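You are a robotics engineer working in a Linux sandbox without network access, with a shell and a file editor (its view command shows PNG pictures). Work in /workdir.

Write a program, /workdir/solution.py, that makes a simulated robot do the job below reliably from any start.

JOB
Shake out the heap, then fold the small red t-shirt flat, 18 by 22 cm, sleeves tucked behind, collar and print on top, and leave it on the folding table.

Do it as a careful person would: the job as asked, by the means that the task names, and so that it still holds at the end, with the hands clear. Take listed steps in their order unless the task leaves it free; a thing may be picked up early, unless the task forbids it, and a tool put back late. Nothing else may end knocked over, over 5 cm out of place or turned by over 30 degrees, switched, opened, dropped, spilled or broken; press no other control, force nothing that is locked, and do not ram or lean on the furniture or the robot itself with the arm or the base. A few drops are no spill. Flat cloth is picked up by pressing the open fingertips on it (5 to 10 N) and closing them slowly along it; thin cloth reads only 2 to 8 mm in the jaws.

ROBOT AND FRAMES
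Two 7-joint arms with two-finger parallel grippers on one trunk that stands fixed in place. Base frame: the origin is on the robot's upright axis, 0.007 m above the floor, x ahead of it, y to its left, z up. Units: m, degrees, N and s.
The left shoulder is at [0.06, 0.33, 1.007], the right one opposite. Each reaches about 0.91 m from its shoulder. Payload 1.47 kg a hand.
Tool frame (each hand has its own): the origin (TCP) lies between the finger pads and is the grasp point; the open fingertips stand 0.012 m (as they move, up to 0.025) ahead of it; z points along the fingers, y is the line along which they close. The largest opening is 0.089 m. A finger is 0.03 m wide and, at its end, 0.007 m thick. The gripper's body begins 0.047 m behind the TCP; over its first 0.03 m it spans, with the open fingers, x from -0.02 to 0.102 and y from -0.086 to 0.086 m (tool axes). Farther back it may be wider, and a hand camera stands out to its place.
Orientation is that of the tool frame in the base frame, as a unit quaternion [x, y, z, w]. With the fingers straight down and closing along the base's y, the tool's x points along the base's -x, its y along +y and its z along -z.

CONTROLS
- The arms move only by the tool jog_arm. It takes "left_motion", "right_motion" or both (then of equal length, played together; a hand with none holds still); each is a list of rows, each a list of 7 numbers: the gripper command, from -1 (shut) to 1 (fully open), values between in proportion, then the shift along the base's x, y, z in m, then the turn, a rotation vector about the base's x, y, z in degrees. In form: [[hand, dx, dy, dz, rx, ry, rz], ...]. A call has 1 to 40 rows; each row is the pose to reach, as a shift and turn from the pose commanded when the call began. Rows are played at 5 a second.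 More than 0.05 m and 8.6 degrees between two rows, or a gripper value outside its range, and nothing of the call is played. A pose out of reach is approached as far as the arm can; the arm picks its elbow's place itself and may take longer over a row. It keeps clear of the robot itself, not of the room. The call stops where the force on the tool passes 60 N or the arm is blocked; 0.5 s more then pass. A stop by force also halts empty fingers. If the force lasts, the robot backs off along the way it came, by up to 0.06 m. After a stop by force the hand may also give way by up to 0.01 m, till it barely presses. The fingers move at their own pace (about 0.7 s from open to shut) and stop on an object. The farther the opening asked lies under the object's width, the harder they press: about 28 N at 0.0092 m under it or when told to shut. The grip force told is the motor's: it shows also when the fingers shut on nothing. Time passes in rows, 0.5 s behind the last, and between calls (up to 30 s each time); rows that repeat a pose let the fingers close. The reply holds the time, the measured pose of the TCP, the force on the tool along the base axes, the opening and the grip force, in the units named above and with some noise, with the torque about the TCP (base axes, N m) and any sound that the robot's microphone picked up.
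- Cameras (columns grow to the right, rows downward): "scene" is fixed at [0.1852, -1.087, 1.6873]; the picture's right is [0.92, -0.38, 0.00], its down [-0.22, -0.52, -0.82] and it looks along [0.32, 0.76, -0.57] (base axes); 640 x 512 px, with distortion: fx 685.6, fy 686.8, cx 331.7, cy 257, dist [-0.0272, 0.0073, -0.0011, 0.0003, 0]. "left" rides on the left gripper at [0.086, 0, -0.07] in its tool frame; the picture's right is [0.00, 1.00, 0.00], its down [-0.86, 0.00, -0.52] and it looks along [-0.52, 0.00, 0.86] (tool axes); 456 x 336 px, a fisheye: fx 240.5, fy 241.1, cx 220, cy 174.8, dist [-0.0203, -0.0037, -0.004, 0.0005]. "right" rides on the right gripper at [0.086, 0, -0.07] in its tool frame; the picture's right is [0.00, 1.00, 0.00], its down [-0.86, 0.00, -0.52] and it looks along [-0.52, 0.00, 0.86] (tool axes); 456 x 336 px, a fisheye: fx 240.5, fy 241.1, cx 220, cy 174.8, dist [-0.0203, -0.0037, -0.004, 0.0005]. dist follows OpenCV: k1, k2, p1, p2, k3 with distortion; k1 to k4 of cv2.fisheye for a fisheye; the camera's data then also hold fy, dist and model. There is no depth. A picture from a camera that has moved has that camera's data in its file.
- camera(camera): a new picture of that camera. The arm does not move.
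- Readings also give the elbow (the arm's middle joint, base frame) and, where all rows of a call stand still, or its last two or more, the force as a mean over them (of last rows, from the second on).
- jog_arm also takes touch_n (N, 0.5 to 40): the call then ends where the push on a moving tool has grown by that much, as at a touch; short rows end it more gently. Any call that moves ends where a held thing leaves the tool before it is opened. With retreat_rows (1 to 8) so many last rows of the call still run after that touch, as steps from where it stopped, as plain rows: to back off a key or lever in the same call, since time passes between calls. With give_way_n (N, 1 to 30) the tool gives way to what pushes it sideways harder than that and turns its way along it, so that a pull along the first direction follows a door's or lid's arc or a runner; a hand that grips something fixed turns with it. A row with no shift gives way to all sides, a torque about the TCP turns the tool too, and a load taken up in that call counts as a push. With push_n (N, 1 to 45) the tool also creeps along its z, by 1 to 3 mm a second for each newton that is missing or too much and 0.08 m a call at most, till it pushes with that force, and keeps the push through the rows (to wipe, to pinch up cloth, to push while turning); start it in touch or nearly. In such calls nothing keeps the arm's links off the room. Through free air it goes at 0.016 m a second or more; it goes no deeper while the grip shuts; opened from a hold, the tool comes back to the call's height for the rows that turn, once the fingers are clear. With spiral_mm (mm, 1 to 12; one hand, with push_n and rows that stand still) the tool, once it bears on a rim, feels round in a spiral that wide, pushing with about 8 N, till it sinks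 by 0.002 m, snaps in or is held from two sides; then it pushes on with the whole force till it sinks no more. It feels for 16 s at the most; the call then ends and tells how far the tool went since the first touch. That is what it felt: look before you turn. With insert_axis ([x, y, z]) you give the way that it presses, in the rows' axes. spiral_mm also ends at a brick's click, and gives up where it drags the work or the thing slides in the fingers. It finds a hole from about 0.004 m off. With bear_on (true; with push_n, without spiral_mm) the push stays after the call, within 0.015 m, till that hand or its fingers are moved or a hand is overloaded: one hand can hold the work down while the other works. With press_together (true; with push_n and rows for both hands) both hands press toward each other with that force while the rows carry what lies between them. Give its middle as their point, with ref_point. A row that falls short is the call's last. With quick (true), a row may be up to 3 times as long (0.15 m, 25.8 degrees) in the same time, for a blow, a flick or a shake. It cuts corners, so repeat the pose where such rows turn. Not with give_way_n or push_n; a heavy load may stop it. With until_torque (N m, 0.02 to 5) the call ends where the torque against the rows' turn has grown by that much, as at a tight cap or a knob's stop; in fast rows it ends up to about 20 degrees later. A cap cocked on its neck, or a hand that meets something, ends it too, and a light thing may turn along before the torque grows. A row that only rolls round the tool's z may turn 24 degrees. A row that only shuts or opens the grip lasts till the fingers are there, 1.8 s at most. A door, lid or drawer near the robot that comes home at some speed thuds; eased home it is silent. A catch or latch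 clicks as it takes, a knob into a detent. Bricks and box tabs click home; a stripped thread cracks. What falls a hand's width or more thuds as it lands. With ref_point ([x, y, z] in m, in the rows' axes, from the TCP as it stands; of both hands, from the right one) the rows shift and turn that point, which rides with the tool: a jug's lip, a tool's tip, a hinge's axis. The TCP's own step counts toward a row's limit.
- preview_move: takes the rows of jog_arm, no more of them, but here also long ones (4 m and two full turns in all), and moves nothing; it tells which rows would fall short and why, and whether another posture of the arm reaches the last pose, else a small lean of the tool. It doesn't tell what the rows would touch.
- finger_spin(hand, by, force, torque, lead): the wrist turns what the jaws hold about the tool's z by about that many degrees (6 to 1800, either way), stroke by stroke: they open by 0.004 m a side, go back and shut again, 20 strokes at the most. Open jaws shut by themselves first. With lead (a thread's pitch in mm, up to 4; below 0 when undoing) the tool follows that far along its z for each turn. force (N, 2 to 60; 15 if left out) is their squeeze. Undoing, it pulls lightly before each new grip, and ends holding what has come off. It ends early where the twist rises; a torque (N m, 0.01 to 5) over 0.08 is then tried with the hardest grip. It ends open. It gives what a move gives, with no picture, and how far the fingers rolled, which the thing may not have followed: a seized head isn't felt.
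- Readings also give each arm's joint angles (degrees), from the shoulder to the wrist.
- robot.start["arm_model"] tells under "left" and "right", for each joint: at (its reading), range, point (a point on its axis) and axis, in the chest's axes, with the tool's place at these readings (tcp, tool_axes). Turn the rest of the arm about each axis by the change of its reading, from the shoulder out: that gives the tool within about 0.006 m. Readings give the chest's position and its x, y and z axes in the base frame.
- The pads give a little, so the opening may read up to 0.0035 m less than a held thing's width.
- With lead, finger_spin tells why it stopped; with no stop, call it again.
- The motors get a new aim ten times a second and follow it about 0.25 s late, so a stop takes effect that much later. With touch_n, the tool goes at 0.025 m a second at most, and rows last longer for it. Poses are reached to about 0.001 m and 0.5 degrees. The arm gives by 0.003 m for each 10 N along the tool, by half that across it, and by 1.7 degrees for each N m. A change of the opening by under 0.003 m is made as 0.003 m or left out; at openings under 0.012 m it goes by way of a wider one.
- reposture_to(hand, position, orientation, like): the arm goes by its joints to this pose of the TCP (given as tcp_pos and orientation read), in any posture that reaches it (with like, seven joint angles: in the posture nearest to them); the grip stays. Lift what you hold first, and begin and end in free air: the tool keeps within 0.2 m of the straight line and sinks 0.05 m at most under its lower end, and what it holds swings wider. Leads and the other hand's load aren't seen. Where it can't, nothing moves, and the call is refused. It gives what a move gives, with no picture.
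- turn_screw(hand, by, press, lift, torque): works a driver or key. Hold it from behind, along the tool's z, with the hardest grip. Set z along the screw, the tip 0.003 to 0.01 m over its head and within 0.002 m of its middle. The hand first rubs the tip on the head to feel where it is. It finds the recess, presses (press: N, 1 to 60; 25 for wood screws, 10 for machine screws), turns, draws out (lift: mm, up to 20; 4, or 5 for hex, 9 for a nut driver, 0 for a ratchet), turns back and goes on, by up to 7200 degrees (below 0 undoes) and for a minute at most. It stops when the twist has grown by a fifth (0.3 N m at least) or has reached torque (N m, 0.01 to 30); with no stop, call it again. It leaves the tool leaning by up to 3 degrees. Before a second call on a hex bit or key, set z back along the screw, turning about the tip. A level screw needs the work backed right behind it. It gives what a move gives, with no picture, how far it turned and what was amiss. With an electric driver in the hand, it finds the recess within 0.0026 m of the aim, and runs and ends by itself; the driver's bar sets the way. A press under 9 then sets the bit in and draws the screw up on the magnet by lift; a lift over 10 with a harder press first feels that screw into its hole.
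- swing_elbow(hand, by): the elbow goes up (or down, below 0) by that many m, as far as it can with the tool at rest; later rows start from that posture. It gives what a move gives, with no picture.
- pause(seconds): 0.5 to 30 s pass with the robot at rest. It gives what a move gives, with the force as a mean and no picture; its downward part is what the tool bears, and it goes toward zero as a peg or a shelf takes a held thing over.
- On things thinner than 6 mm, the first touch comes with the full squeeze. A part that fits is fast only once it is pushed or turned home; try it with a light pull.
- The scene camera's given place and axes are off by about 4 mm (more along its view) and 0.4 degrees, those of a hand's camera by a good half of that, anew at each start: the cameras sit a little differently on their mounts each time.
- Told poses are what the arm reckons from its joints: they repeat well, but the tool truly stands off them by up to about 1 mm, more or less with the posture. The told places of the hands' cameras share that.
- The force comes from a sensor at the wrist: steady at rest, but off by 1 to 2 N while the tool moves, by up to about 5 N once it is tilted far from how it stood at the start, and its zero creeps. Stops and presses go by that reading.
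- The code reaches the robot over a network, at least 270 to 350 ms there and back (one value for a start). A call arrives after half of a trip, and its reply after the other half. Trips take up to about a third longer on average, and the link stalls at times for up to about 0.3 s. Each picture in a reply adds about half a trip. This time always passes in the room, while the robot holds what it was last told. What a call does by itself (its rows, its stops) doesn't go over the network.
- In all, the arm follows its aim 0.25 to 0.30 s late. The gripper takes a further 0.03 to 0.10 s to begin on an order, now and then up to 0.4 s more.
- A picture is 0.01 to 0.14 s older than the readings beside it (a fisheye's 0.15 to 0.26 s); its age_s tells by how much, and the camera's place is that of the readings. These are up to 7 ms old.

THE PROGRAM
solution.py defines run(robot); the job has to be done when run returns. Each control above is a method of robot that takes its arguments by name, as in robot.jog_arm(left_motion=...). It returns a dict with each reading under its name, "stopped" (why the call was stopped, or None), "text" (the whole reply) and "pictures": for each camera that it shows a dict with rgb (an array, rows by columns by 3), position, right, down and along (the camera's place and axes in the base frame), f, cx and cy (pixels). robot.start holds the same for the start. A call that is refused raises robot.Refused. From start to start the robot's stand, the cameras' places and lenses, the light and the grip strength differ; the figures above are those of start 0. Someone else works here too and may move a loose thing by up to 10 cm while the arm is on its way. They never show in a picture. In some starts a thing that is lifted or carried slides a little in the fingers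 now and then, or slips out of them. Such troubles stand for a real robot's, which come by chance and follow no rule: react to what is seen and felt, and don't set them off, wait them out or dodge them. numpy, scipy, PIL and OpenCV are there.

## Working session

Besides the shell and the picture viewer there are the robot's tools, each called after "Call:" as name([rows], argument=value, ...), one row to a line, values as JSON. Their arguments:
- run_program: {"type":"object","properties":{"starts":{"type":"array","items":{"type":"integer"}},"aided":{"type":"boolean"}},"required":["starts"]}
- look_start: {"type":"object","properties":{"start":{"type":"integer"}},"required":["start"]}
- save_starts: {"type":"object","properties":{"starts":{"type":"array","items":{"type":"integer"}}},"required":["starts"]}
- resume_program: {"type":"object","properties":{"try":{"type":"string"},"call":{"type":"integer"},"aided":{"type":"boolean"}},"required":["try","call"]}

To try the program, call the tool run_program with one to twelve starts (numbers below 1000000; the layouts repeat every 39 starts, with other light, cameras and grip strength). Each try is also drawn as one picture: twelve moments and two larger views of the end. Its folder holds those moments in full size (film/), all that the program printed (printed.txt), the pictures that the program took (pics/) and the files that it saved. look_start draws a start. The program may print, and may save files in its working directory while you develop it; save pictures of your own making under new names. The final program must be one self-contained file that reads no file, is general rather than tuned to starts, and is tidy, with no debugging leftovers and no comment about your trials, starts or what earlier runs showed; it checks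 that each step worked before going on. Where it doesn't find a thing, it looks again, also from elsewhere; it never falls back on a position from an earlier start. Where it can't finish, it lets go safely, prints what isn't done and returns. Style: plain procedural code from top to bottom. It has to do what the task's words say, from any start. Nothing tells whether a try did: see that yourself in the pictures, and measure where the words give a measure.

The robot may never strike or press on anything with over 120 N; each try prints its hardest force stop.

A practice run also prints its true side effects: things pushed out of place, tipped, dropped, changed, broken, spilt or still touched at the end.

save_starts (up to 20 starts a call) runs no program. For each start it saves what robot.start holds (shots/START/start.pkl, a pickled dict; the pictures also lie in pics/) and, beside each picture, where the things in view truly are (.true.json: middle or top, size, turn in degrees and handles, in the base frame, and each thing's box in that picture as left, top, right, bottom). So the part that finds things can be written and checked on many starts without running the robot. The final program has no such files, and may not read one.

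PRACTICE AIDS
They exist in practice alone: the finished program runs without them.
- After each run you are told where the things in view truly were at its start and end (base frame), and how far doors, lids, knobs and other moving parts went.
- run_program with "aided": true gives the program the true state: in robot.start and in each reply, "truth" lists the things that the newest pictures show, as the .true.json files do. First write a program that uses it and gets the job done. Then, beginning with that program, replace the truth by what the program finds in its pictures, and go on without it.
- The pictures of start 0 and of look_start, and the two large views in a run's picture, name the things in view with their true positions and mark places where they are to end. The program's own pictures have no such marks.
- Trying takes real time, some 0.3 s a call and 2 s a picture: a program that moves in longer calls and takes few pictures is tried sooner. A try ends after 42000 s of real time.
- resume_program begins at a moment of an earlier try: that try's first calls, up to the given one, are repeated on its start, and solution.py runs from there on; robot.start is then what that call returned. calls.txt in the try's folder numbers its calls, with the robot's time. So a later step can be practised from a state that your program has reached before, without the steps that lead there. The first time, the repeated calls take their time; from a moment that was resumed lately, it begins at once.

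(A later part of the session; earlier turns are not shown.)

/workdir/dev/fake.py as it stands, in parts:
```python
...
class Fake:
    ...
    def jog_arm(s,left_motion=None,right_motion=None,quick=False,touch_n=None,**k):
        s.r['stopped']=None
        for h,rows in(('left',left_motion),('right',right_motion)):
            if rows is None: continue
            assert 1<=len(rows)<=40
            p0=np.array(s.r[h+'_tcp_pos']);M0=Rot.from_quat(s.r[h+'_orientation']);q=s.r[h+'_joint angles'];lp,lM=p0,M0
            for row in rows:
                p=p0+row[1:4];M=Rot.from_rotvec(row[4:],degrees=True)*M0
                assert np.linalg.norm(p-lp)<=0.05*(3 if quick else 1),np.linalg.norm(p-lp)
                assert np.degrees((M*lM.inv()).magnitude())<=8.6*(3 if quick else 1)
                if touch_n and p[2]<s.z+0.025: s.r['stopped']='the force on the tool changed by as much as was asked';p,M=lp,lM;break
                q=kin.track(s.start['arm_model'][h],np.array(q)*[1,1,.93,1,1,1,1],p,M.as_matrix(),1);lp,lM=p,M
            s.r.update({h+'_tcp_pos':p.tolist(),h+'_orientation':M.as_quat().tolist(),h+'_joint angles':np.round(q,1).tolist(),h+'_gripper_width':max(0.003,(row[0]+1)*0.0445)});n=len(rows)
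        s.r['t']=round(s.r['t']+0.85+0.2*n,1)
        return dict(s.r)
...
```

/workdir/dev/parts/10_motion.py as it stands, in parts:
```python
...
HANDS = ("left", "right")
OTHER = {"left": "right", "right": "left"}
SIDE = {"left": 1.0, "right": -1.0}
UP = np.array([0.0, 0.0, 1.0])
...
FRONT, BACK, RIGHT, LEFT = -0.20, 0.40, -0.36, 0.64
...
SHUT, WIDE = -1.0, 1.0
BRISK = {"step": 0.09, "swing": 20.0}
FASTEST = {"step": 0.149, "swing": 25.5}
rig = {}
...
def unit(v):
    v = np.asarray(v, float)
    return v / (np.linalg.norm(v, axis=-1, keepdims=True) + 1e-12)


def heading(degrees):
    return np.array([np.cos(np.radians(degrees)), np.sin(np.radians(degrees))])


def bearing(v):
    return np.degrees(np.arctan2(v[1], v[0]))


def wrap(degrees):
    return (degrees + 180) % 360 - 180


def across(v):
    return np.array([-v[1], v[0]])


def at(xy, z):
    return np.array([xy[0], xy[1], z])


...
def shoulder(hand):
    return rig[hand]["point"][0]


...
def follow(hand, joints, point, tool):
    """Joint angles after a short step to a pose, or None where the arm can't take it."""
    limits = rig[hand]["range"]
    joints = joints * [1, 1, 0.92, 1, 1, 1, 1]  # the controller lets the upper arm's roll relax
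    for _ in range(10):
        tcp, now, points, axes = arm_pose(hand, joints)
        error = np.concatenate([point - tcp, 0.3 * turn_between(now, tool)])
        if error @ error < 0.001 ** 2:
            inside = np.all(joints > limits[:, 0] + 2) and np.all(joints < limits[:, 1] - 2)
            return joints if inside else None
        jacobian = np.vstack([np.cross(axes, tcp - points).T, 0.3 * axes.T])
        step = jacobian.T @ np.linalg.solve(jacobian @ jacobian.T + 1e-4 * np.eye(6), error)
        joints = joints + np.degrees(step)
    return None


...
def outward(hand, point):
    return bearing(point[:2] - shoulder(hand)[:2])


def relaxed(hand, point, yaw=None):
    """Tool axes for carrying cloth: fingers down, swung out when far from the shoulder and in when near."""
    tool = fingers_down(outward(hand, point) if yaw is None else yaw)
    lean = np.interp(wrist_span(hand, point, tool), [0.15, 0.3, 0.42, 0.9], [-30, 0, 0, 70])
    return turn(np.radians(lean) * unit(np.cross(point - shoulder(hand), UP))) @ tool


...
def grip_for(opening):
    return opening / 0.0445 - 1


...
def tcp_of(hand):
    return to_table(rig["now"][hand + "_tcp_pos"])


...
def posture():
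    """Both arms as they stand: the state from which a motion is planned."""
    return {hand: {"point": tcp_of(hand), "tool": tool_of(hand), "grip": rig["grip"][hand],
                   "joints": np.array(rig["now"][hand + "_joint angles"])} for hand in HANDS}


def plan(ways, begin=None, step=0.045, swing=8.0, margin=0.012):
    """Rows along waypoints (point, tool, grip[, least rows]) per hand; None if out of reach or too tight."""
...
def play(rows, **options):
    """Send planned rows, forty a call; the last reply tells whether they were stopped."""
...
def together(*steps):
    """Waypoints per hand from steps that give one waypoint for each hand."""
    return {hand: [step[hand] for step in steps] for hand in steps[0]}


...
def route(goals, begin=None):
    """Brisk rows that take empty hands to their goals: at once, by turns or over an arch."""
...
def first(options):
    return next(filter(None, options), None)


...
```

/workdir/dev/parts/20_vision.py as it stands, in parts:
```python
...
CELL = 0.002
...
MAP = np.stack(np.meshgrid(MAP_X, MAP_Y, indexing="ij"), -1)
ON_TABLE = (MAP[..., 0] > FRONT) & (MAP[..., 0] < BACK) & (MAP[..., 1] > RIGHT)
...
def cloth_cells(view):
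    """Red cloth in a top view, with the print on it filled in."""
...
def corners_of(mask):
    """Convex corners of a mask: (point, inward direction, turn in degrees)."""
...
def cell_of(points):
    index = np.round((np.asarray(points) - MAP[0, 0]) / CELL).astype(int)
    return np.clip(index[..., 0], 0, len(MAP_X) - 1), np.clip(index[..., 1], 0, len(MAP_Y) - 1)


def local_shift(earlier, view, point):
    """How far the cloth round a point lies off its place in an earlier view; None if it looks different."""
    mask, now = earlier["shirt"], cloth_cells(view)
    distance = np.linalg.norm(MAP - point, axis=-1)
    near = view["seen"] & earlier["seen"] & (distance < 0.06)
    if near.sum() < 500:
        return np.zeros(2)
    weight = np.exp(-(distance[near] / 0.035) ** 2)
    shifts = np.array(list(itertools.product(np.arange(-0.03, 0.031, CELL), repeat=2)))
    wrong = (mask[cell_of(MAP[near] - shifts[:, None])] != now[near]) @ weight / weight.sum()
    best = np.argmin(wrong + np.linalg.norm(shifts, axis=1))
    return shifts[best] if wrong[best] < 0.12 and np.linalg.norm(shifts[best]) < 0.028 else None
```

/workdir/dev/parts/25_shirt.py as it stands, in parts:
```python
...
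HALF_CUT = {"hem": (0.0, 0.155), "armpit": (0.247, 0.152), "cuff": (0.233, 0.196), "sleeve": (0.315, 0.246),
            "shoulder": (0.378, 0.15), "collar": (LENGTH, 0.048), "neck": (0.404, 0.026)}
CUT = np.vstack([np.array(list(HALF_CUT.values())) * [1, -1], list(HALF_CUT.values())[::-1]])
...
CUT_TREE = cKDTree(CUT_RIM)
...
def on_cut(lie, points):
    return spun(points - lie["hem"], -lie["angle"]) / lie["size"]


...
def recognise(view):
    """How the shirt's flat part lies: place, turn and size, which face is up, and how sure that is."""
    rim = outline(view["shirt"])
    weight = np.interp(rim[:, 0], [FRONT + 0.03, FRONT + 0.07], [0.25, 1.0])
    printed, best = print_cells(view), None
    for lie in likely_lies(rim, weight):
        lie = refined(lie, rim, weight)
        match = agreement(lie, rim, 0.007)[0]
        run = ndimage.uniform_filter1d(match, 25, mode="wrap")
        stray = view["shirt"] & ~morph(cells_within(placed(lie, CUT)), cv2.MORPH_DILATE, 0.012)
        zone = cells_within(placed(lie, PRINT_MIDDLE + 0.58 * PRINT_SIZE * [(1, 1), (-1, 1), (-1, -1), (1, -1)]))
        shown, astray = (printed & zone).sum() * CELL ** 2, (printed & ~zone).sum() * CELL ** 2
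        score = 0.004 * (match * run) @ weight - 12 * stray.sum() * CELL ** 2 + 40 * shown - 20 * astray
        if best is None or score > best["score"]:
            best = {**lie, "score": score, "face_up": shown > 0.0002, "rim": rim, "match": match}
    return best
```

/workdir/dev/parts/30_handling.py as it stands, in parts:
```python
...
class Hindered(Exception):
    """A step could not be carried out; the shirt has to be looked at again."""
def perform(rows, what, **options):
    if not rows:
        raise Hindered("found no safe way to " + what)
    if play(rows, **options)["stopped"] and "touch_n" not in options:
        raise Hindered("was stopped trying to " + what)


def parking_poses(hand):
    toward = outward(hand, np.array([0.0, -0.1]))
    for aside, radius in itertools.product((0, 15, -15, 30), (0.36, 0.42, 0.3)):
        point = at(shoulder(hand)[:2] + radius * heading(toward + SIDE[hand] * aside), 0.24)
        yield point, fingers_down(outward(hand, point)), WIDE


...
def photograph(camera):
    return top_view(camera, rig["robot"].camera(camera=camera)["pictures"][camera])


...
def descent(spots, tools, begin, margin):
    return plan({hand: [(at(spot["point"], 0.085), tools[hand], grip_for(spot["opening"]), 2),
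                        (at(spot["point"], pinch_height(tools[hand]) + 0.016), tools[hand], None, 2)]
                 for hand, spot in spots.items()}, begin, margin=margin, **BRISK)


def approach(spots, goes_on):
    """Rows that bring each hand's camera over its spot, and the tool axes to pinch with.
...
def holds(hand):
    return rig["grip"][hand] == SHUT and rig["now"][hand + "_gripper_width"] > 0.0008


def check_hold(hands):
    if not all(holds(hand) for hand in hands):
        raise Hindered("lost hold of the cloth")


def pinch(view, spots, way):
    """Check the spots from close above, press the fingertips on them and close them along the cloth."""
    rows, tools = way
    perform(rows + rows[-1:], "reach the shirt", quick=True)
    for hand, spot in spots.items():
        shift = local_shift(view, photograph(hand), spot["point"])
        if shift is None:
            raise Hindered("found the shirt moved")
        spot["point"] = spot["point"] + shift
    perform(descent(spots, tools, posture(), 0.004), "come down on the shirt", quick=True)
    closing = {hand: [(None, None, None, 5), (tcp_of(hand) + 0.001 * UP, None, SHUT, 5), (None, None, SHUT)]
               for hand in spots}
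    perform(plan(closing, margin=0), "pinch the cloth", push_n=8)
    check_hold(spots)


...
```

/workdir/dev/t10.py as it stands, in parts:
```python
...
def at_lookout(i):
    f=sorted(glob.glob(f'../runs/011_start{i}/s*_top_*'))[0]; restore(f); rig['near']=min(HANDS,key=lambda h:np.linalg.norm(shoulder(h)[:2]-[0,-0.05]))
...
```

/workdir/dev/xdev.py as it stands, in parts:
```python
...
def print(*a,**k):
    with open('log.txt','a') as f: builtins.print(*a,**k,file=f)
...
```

```bash
cd /workdir/dev; cp -r parts parts_v1; sed -i 's/\[1, 1, 0.92, 1, 1, 1, 1\]/[1, 1, 0.97, 1, 1, 1, 1]/' parts/10_motion.py; sed -i 's/\[1,1,.93,1,1,1,1\]/[1,1,.98,1,1,1,1]/' fake.py
python3 - <<'EOF'
s=open('parts/20_vision.py').read()
a=s.index('def local_shift')
s=s[:a]+'''def local_shift(earlier, view, point):
    """How far the cloth round a point lies off its place in an earlier view, and the share that still differs."""
    mask, now = earlier["shirt"], cloth_cells(view)
    distance = np.linalg.norm(MAP - point, axis=-1)
    near = view["seen"] & earlier["seen"] & (distance < 0.06)
    if near.sum() < 500:
        return np.zeros(2), 0.0
    weight = np.exp(-(distance[near] / 0.035) ** 2)
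    shifts = np.array(list(itertools.product(np.arange(-0.024, 0.025, CELL), repeat=2)))
    wrong = (mask[cell_of(MAP[near] - shifts[:, None])] != now[near]) @ weight / weight.sum()
    best = np.argmin(wrong + np.linalg.norm(shifts, axis=1))
    return shifts[best], wrong[best]


def area_of(mask):
    return mask.sum() * CELL ** 2
'''
open('parts/20_vision.py','w').write(s)
s=open('parts/30_handling.py').read()
a=s.index('def pinch(view'); 
s=s[:a]+'''def come_down(view, spots, way):
    """Check the spots from close above and lower the fingertips to them."""
    rows, tools = way
    perform(rows + rows[-1:], "reach the shirt", quick=True)
    tolerance = (0.15 if area_of(view["shirt"]) > 0.06 else 0.3) + 0.08 * rig["setbacks"]
    for hand, spot in spots.items():
        shift, wrong = local_shift(view, photograph(hand), spot["point"])
        if wrong > tolerance:
            raise Hindered("found the shirt moved")
        spot["point"] = spot["point"] + shift
    perform(descent(spots, tools, posture(), 0.002), "come down on the shirt", quick=True)


def pinch(view, spots, way):
    """Press the open fingertips on the spots and close them slowly along the cloth."""
    come_down(view, spots, way)
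    closing = {hand: [(None, None, None, 5), (tcp_of(hand) + 0.001 * UP, None, SHUT, 5), (None, None, SHUT)]
               for hand in spots}
    perform(plan(closing, margin=-1), "pinch the cloth", push_n=8, insert_axis=[0, 0, -1])
    check_hold(spots)


def let_go(hands, away=(0.0, 0.0)):
    """Open the fingers a little and draw them up off the cloth."""
    def leaving(shift, homeward, rise):
        ways = {}
        for hand in hands:
            point, back = tcp_of(hand), -homeward * heading(outward(hand, tcp_of(hand)))
            ways[hand] = [(point + 0.001 * UP, None, max(rig["grip"][hand], grip_for(0.028)), 2),
                          (point + at(shift + 0.3 * back, 0.25 * rise), None, None),
                          (point + at(shift + back, rise), None, None)]
        return plan(ways, margin=0.0)
    perform(first(leaving(*option) for option in ((away, 0, 0.12), ((0, 0), 0, 0.12), ((0, 0), 0.06, 0.12),
                                                  ((0, 0), 0.03, 0.05), ((0, 0), 0, 0))), "let go")
'''
open('parts/30_handling.py','w').write(s)
EOF
cat > parts/40_shaking.py <<'EOF'


# ---------------------------------------------------------------- shaking out

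LAY_X, LAY_Y = -0.16, -0.09
MARKS = np.array([np.multiply(HALF_CUT[name], [1, side])
                  for name in ("hem", "sleeve", "shoulder", "collar") for side in (1, -1)])


def shake_rows(hands, begin, stroke):
    steps = [{hand: (begin[hand]["point"] - drop * UP, None, None) for hand in hands}
             for drop in (stroke, 0, stroke, 0, 0)]
    return plan(together(*steps), begin, **FASTEST)


def shake(hands):
    """Jerk the hanging shirt up and down."""
    rows = first(shake_rows(hands, posture(), stroke) for stroke in (0.13, 0.08, 0.04, 0.0))
    perform(rows, "shake the shirt", quick=True)
    check_hold(hands)


def trail_rows(hand, begin):
    """Rows that hang the shirt from one hand, and rows that then draw it along the table toward the far arm."""
    held, toward = begin[hand]["point"], SIDE[rig["far"]]
    lift = at(held[:2] - 0.03 * heading(outward(hand, held)), max(held[2], 0.15))
    for x, half, z in itertools.product((-0.07, -0.03, -0.1), (0.24, 0.18, 0.1), (0.54, 0.45)):
        ys = np.array([0.03 - half, 0.11 - half, half]) * toward - 0.05
        poses = [(point, relaxed(hand, point), None) for point in np.column_stack([[x] * 3, ys, [z, z - 0.09, 0.045]])]
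        up = plan({hand: [(lift, None, None, 2), poses[0]]}, begin, **BRISK)
        out = up and plan({hand: poses[1:]}, up[-1], **BRISK)
        if out and shake_rows([hand], up[-1], 0.08):
            return up, out
    return None, None


def shake_by_one_hand(hand):
    up, out = trail_rows(hand, posture())
    perform(up, "lift the shirt", quick=True)
    shake([hand])
    perform(out, "draw the shirt out", quick=True)
    let_go([hand])


def span_of(state):
    """The line from the right hand to the left: its middle, the way it faces and its length."""
    left, right = state["left"]["point"][:2], state["right"]["point"][:2]
    return (left + right) / 2, wrap(bearing(left - right) - 90), np.linalg.norm(left - right)


def yaw_of(tool):
    """The side that the camera would be on if the fingers were swung straight down."""
    return np.degrees(np.arctan2(tool[1, 0] + tool[0, 1], tool[0, 0] - tool[1, 1]))


def both_hands(begin, middle, facing, gap, z):
    """Waypoints at the ends of a level line; the hands turn along with it as far as is easy."""
    step = {}
    for hand in HANDS:
        point = at(middle + SIDE[hand] * gap / 2 * heading(facing + 90), z)
        yaw = yaw_of(begin[hand]["tool"]) + facing - span_of(begin)[1]
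        yaw = outward(hand, point) + np.clip(wrap(yaw - outward(hand, point)), -75, 75)
        step[hand] = point, relaxed(hand, point, yaw), None
    return step


def stretch_rows(begin, gap):
    middle, facing, _ = span_of(begin)
    return plan(together(both_hands(begin, middle, facing, gap, begin["left"]["point"][2])), begin, step=0.01)


def hoist_rows(begin):
    """Rows that lift two pinches and turn the shirt to hang along the table's front, with room to stretch it."""
    middle, facing, gap = span_of(begin)
    for lead, goal in itertools.product((0.0, 0.2), ((-0.11, -0.06), (-0.14, -0.02), (-0.13, -0.1))):
        steps = [both_hands(begin, middle + max(share, lead) * (goal - middle), (1 - share) * facing, gap,
                            0.13 + 0.3 * share ** 0.6) for share in np.linspace(0, 1, 3 + int(abs(facing) / 25))]
        rows = plan(together(*steps), begin, **BRISK)
        if rows and stretch_rows(rows[-1], 0.52):
            return rows
    return None


def stretch():
    """Draw the hands apart until the cloth between them is just taut."""
    perform(first(stretch_rows(posture(), gap) for gap in (0.52, 0.48, 0.42)), "stretch the shirt", touch_n=3)
    check_hold(HANDS)


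def fling_rows(begin, end, facing, travel, depth):
    """Rows to the start of a swing, and the swing that throws the shirt out and lays it down."""
    gap, way = span_of(begin)[2] - 0.005, heading(facing)
    ahead = np.array([1, 1, 1, 1, 1, 1, 0.95, 0.7, 0.35, 0]) * travel - [0.22, 0.22, 0.12, 0, 0, 0, 0, 0, 0, 0]
    heights = 0.04 + np.array([0.39, 0.41, 0.38, 0.32, 0.43, 0.36, 0.22, 0.11, 0.06, 0]) * min(1, depth / 0.38)
    steps = [both_hands(begin, end + x * way, facing, gap, max(z, RELEASE)) for x, z in zip(ahead, heights)]
    ready = plan(together(both_hands(begin, end + (travel - 0.09) * way, facing, gap, heights[0])), begin, **BRISK)
    swing = ready and plan(together(*steps), ready[-1], **FASTEST)
    return (ready, swing) if swing and len(swing) == len(steps) else None


def lay_sites(gap, depth, y):
    """Where the hands may end, which way they throw and how far they travel back, best first."""
    sites = []
    for facing, aside, travel in itertools.product((0, 15, -15), np.arange(-4, 5) * 0.025, np.arange(0, 0.25, 0.03)):
        way, half = heading(facing), gap / 2 * heading(facing + 90)
        end = np.array([LAY_X + abs(half[0]), y + aside - depth / 2 * way[1]])
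        if end[1] - half[1] > RIGHT + 0.02 and all(
                np.linalg.norm(at(end + travel * way + SIDE[hand] * half, min(depth + 0.09, 0.47)) - shoulder(hand)) < 0.89
                for hand in HANDS):
            sites.append((abs(aside) + 8 * aside ** 2 + 0.002 * abs(facing) - travel, end, facing, travel))
    return [site[1:] for site in sorted(sites, key=lambda site: site[0])]


def hung(grips, points):
    """Points of the cut when the shirt hangs from two grips: how far below them and to the left of their middle."""
    along = unit(grips[0] - grips[1])
    below = across(along) * np.sign(([0.22, 0.0] - grips[0]) @ across(along) + 1e-9)
    return (points - (grips[0] + grips[1]) / 2) @ np.column_stack([below, along])


def shake_by_both_hands(grips):
    """Lift, stretch and shake the pinched shirt and throw it out flat; `grips` are the held points of the cut."""
    perform(hoist_rows(posture()), "lift the shirt", quick=True)
    check_hold(HANDS)
    stretch()
    shake(HANDS)
    stretch()
    gap = span_of(posture())[2]
    depth, y = np.interp(gap, [0.36, 0.46], [0.35, 0.29]), LAY_Y
    if grips is not None and abs(np.linalg.norm(grips[0] - grips[1]) - gap) < 0.06:
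        cloth = hung(grips, CUT)
        depth, y = max(cloth[:, 0].max(), 0.27), LAY_Y - (cloth[:, 1].min() + cloth[:, 1].max()) / 2
    ready, swing = first(fling_rows(posture(), *site, depth) for site in lay_sites(gap, depth, y)) or (None, None)
    perform(ready, "carry the shirt", quick=True)
    perform(swing, "lay the shirt out", quick=True)
    landed = np.zeros_like(ON_TABLE)
    for camera in ("scene", *HANDS):
        landed |= cloth_cells(photograph(camera)) & ON_TABLE & (MAP[..., 0] > span_of(posture())[0][0] + 0.04)
        if area_of(landed) > 0.025:
            return let_go(HANDS, (-0.02, 0.0))
    raise Hindered("did not get the shirt onto the table")


def put_down():
    """After a setback: bring what is still held onto the table and open the hands."""
    keeper = first(hand for hand in (rig["near"], rig["far"]) if holds(hand) and rig["airborne"])
    others = [hand for hand in HANDS if hand != keeper and rig["grip"][hand] < 0.9]
    if others:
        let_go(others)
    if keeper:
        rows = first(route({OTHER[keeper]: pose}) for pose in parking_poses(OTHER[keeper], 25))
        if rows:
            play(rows, quick=True)
        up, out = trail_rows(keeper, posture())
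        low = at(np.clip(tcp_of(keeper)[:2], (-0.08, -0.2), (0.1, 0.05)), 0.06)
        rows = up + out if up else plan({keeper: [(low, relaxed(keeper, low), None)]}, margin=0.0)
        if rows:
            play(rows, quick=True)
        let_go([keeper])


def crowding(left, right):
    """0 where both hands can pinch at these points with ease, up to 1 where they hardly can, more where not."""
    shares = np.linspace(0, 1, 12)[:, None]
    arms = [point + shares * (shoulder(hand)[:2] - point) for hand, point in zip(HANDS, (left, right))]
    reach = max(np.linalg.norm(arm[0] - arm[-1]) for arm in arms)
    apart = np.linalg.norm(arms[0][:, None] - arms[1], axis=2).min()
    warmer = np.linalg.norm(np.maximum([0.05, 0.21] - np.vstack(arms), 0), axis=1).min()
    crossed = abs(wrap(bearing(left - right) - 90 + rig["yaw"]))
    return max(0, (reach - 0.82) / 0.05, (0.15 - apart) / 0.16, (0.12 - warmer) / 0.05, (crossed - 70) / 50)


def lays_needed(grips, known):
    """About how many more throws it takes from these grips until the shirt hangs by its hem, back to the robot."""
    off = np.linalg.norm(grips - MARKS[:2], axis=1).max()
    if off < 0.075:
        return 4 * off
    marks, flap = hung(grips, MARKS), -hung(grips, CUT)[:, 0].min()
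    held = np.linalg.norm(MARKS[:, None] - grips, axis=2).min(1) < 0.06
    usable = np.flatnonzero(held | (marks[:, 0] > flap + 0.03))
    places = marks + [LAY_X, LAY_Y - (marks[:, 1].min() + marks[:, 1].max()) / 2]
    onward = [known[pair] + effort for pair in itertools.permutations(usable, 2) if pair in known
              for effort in [crowding(*places[list(pair)])] if effort < 0.9]
    return 1 + 4 * flap + min(onward + [4.0])


def lays_by_pair():
    """`lays_needed` for each pair of the shirt's corners."""
    known = {pair: 4.0 for pair in itertools.permutations(range(len(MARKS)), 2)
             if np.linalg.norm(MARKS[pair[0]] - MARKS[pair[1]]) > 0.25}
    for _ in range(4):
        known = {pair: lays_needed(MARKS[list(pair)], known) for pair in known}
    return known


def corner_spots(view, lie):
    """Places to pinch at the corners of the lying shirt, with the point of the cut there and a measure of doubt."""
    spots = []
    for corner, inward, bend in corners_of(view["shirt"]):
        grip = on_cut(lie, corner)
        near = np.linalg.norm(lie["rim"] - corner, axis=1) < 0.05
        doubt = 0.6 * (1 - lie["match"][near].mean()) + 5 * min(CUT_TREE.query(grip)[0], 0.1) if lie["sure"] else 0
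        depth = SHALLOW if lie["sure"] and doubt < 0.2 else 0.018
        point = np.maximum(corner + depth * inward, [FRONT + 0.016, RIGHT + 0.016])
        if view["shirt"][cell_of(point)]:
            spots.append({"point": point, "closing": bearing(inward), "leeway": 90, "opening": 0.04,
                          "grip": on_cut(lie, point), "doubt": doubt + max(0, 1 - bend / 70)})
    return spots


def shake_out(view, lie, known, by_both):
    """One round of shaking: by the most promising two corners, or by one if no two can be taken."""
    spots, luck = corner_spots(view, lie), rig["luck"]
    pairs = []
    for left, right in itertools.permutations(spots if by_both else [], 2):
        gap, effort = np.linalg.norm(left["point"] - right["point"]), crowding(left["point"], right["point"])
        if gap > 0.2 and effort < 1:
            grips = np.array([left["grip"], right["grip"]]) if lie["sure"] else None
            needed = lays_needed(grips, known) if lie["sure"] else -4 * gap
            pairs.append((needed + left["doubt"] + right["doubt"] + luck.random() * (0.2 + 0.5 * rig["setbacks"]),
                          left, right, grips))
    for cost, left, right, grips in sorted(pairs, key=lambda pair: pair[0])[:10]:
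        closing = bearing(left["point"] - right["point"])
        pair = {"left": {**left, "closing": closing}, "right": {**right, "closing": closing}}
        way = approach(pair, hoist_rows)
        log("pair", cost, left["point"], right["point"], grips, bool(way))
        if way:
            pinch(view, pair, way)
            rig["airborne"] = True
            return shake_by_both_hands(grips)
    hand, middle = rig["near"], MAP[view["shirt"]].mean(0)
    for spot in sorted(spots, key=lambda spot: spot["doubt"] - 5 * np.linalg.norm(spot["point"] - middle)
                       + luck.random() * rig["setbacks"]):
        way = approach({hand: spot}, lambda state: trail_rows(hand, state)[1])
        if way:
            pinch(view, {hand: spot}, way)
            rig["airborne"] = True
            return shake_by_one_hand(hand)
    raise Hindered("found no corner of the shirt within reach")
EOF
sed -i 's/def parking_poses(hand):/def parking_poses(hand, spread=0):/; s/toward + SIDE\[hand\] \* aside)/toward + SIDE[hand] * (aside + spread))/' parts/30_handling.py
sed -i 's/^    return best$/    return {**best, "sure": best["score"] > 0.28 and area_of(view["shirt"]) > 0.062}/' parts/25_shirt.py
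cat > t11.py <<'EOF'
from t10 import *
N=[a+b for a in 'HTSN' for b in 'lr']
for i in (0,8,5,3,20,2,11):
    at_lookout(i); t=time.time(); K=lays_by_pair()
    print(i,round(time.time()-t,2),' '.join(f"{N[a]}{N[b]}:{v:.1f}" for (a,b),v in sorted(K.items(),key=lambda kv:kv[1]) if a<6 and b<6))
EOF
python3 t11.py
```

```text
0 0.1 HlHr:0.0 TlHl:1.6 HlSl:1.9 SlHl:2.1 TlTr:2.2 HlTl:2.8 HrTr:3.4 TlSr:3.4 HlTr:3.5 SlTr:3.6 SlSr:3.7 HrHl:3.7 TlHr:3.9 SrSl:4.1 HrTl:4.1 TrSl:4.1 TrHl:4.3 SrHr:4.3 TrHr:5.0 HrSr:5.0 SrTl:5.3 TrTl:5.4 HlSr:6.0 HrSl:6.0 SlHr:6.0 SrHl:6.0
8 0.1 HlHr:0.0 TlHl:1.7 HlSl:1.9 HlTl:2.7 TlTr:3.1 TlSr:3.4 HlTr:3.4 HrTr:3.4 HrHl:3.5 HrTl:4.2 TlHr:4.9 TrHr:5.0 SlSr:5.2 SrSl:5.2 TrSl:5.3 SlTr:5.3 SrTl:5.3 HrSr:5.4 SlHl:5.4 SrHr:5.4 TrTl:5.4 TrHl:5.8 HlSr:6.0 HrSl:6.0 SlHr:6.0 SrHl:6.0
5 0.1 HlHr:0.0 TrHr:1.6 SrHr:1.7 HrHl:2.9 TlHr:3.3 HrTr:3.4 HrTl:4.0 HrSr:4.1 TlHl:4.4 SlHl:4.6 HlTl:4.8 TlTr:4.9 SlSr:5.2 SrSl:5.2 SlTr:5.2 TlSr:5.3 TrSl:5.3 SrTl:5.3 HlSl:5.4 TrTl:5.4 HlTr:5.8 TrHl:5.8 HlSr:6.0 HrSl:6.0 SlHr:6.0 SrHl:6.0
3 0.1 HlHr:0.0 TrHr:1.0 SrHr:1.4 TlHr:2.8 HrHl:3.0 HrTr:3.2 HrTl:3.6 TlHl:4.0 HrSr:4.0 SlHl:4.4 HlTl:4.5 SlTr:4.5 TlTr:4.6 SrTl:5.0 SlSr:5.2 SrSl:5.2 TlSr:5.3 TrSl:5.3 TrTl:5.3 HlSl:5.4 HlTr:5.8 TrHl:5.8 HlSr:6.0 HrSl:6.0 SlHr:6.0 SrHl:6.0
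20 0.1 HlHr:0.0 HlSl:1.9 HlTl:2.7 HlTr:3.4 HrHl:5.0 HrTr:5.0 TlHl:5.0 TrHr:5.0 SlSr:5.2 SrSl:5.2 TlSr:5.3 TrSl:5.3 SlTr:5.3 SrTl:5.3 HrSr:5.4 SlHl:5.4 SrHr:5.4 TlTr:5.4 TrTl:5.4 HrTl:5.8 TlHr:5.8 TrHl:5.8 HlSr:6.0 HrSl:6.0 SlHr:6.0 SrHl:6.0
2 0.1 HlHr:0.0 TlHl:1.4 HlSl:1.9 SlHl:2.3 HlTl:2.7 TlTr:2.8 TlSr:3.2 HlTr:3.4 SlSr:3.4 HrHl:3.5 SlTr:3.6 SrSl:4.0 TrSl:4.3 TlHr:4.6 TrHr:5.0 HrTr:5.0 SrTl:5.3 HrSr:5.4 SrHr:5.4 TrTl:5.4 HrTl:5.8 TrHl:5.8 HlSr:6.0 HrSl:6.0 SlHr:6.0 SrHl:6.0
11 0.1 HlHr:0.0 TlHl:1.1 HlSl:1.9 SlHl:2.0 TlTr:2.6 HlTl:2.7 TlSr:2.9 SlSr:3.2 SrTl:3.2 HrHl:3.2 SlTr:3.3 TrTl:3.4 HlTr:3.4 SrSl:3.5 TrSl:3.8 TrHl:4.1 TlHr:4.3 TrHr:4.4 SrHr:4.6 HrTr:5.0 HrTl:5.0 HrSr:5.1 HlSr:6.0 HrSl:6.0 SlHr:6.0 SrHl:6.0
```

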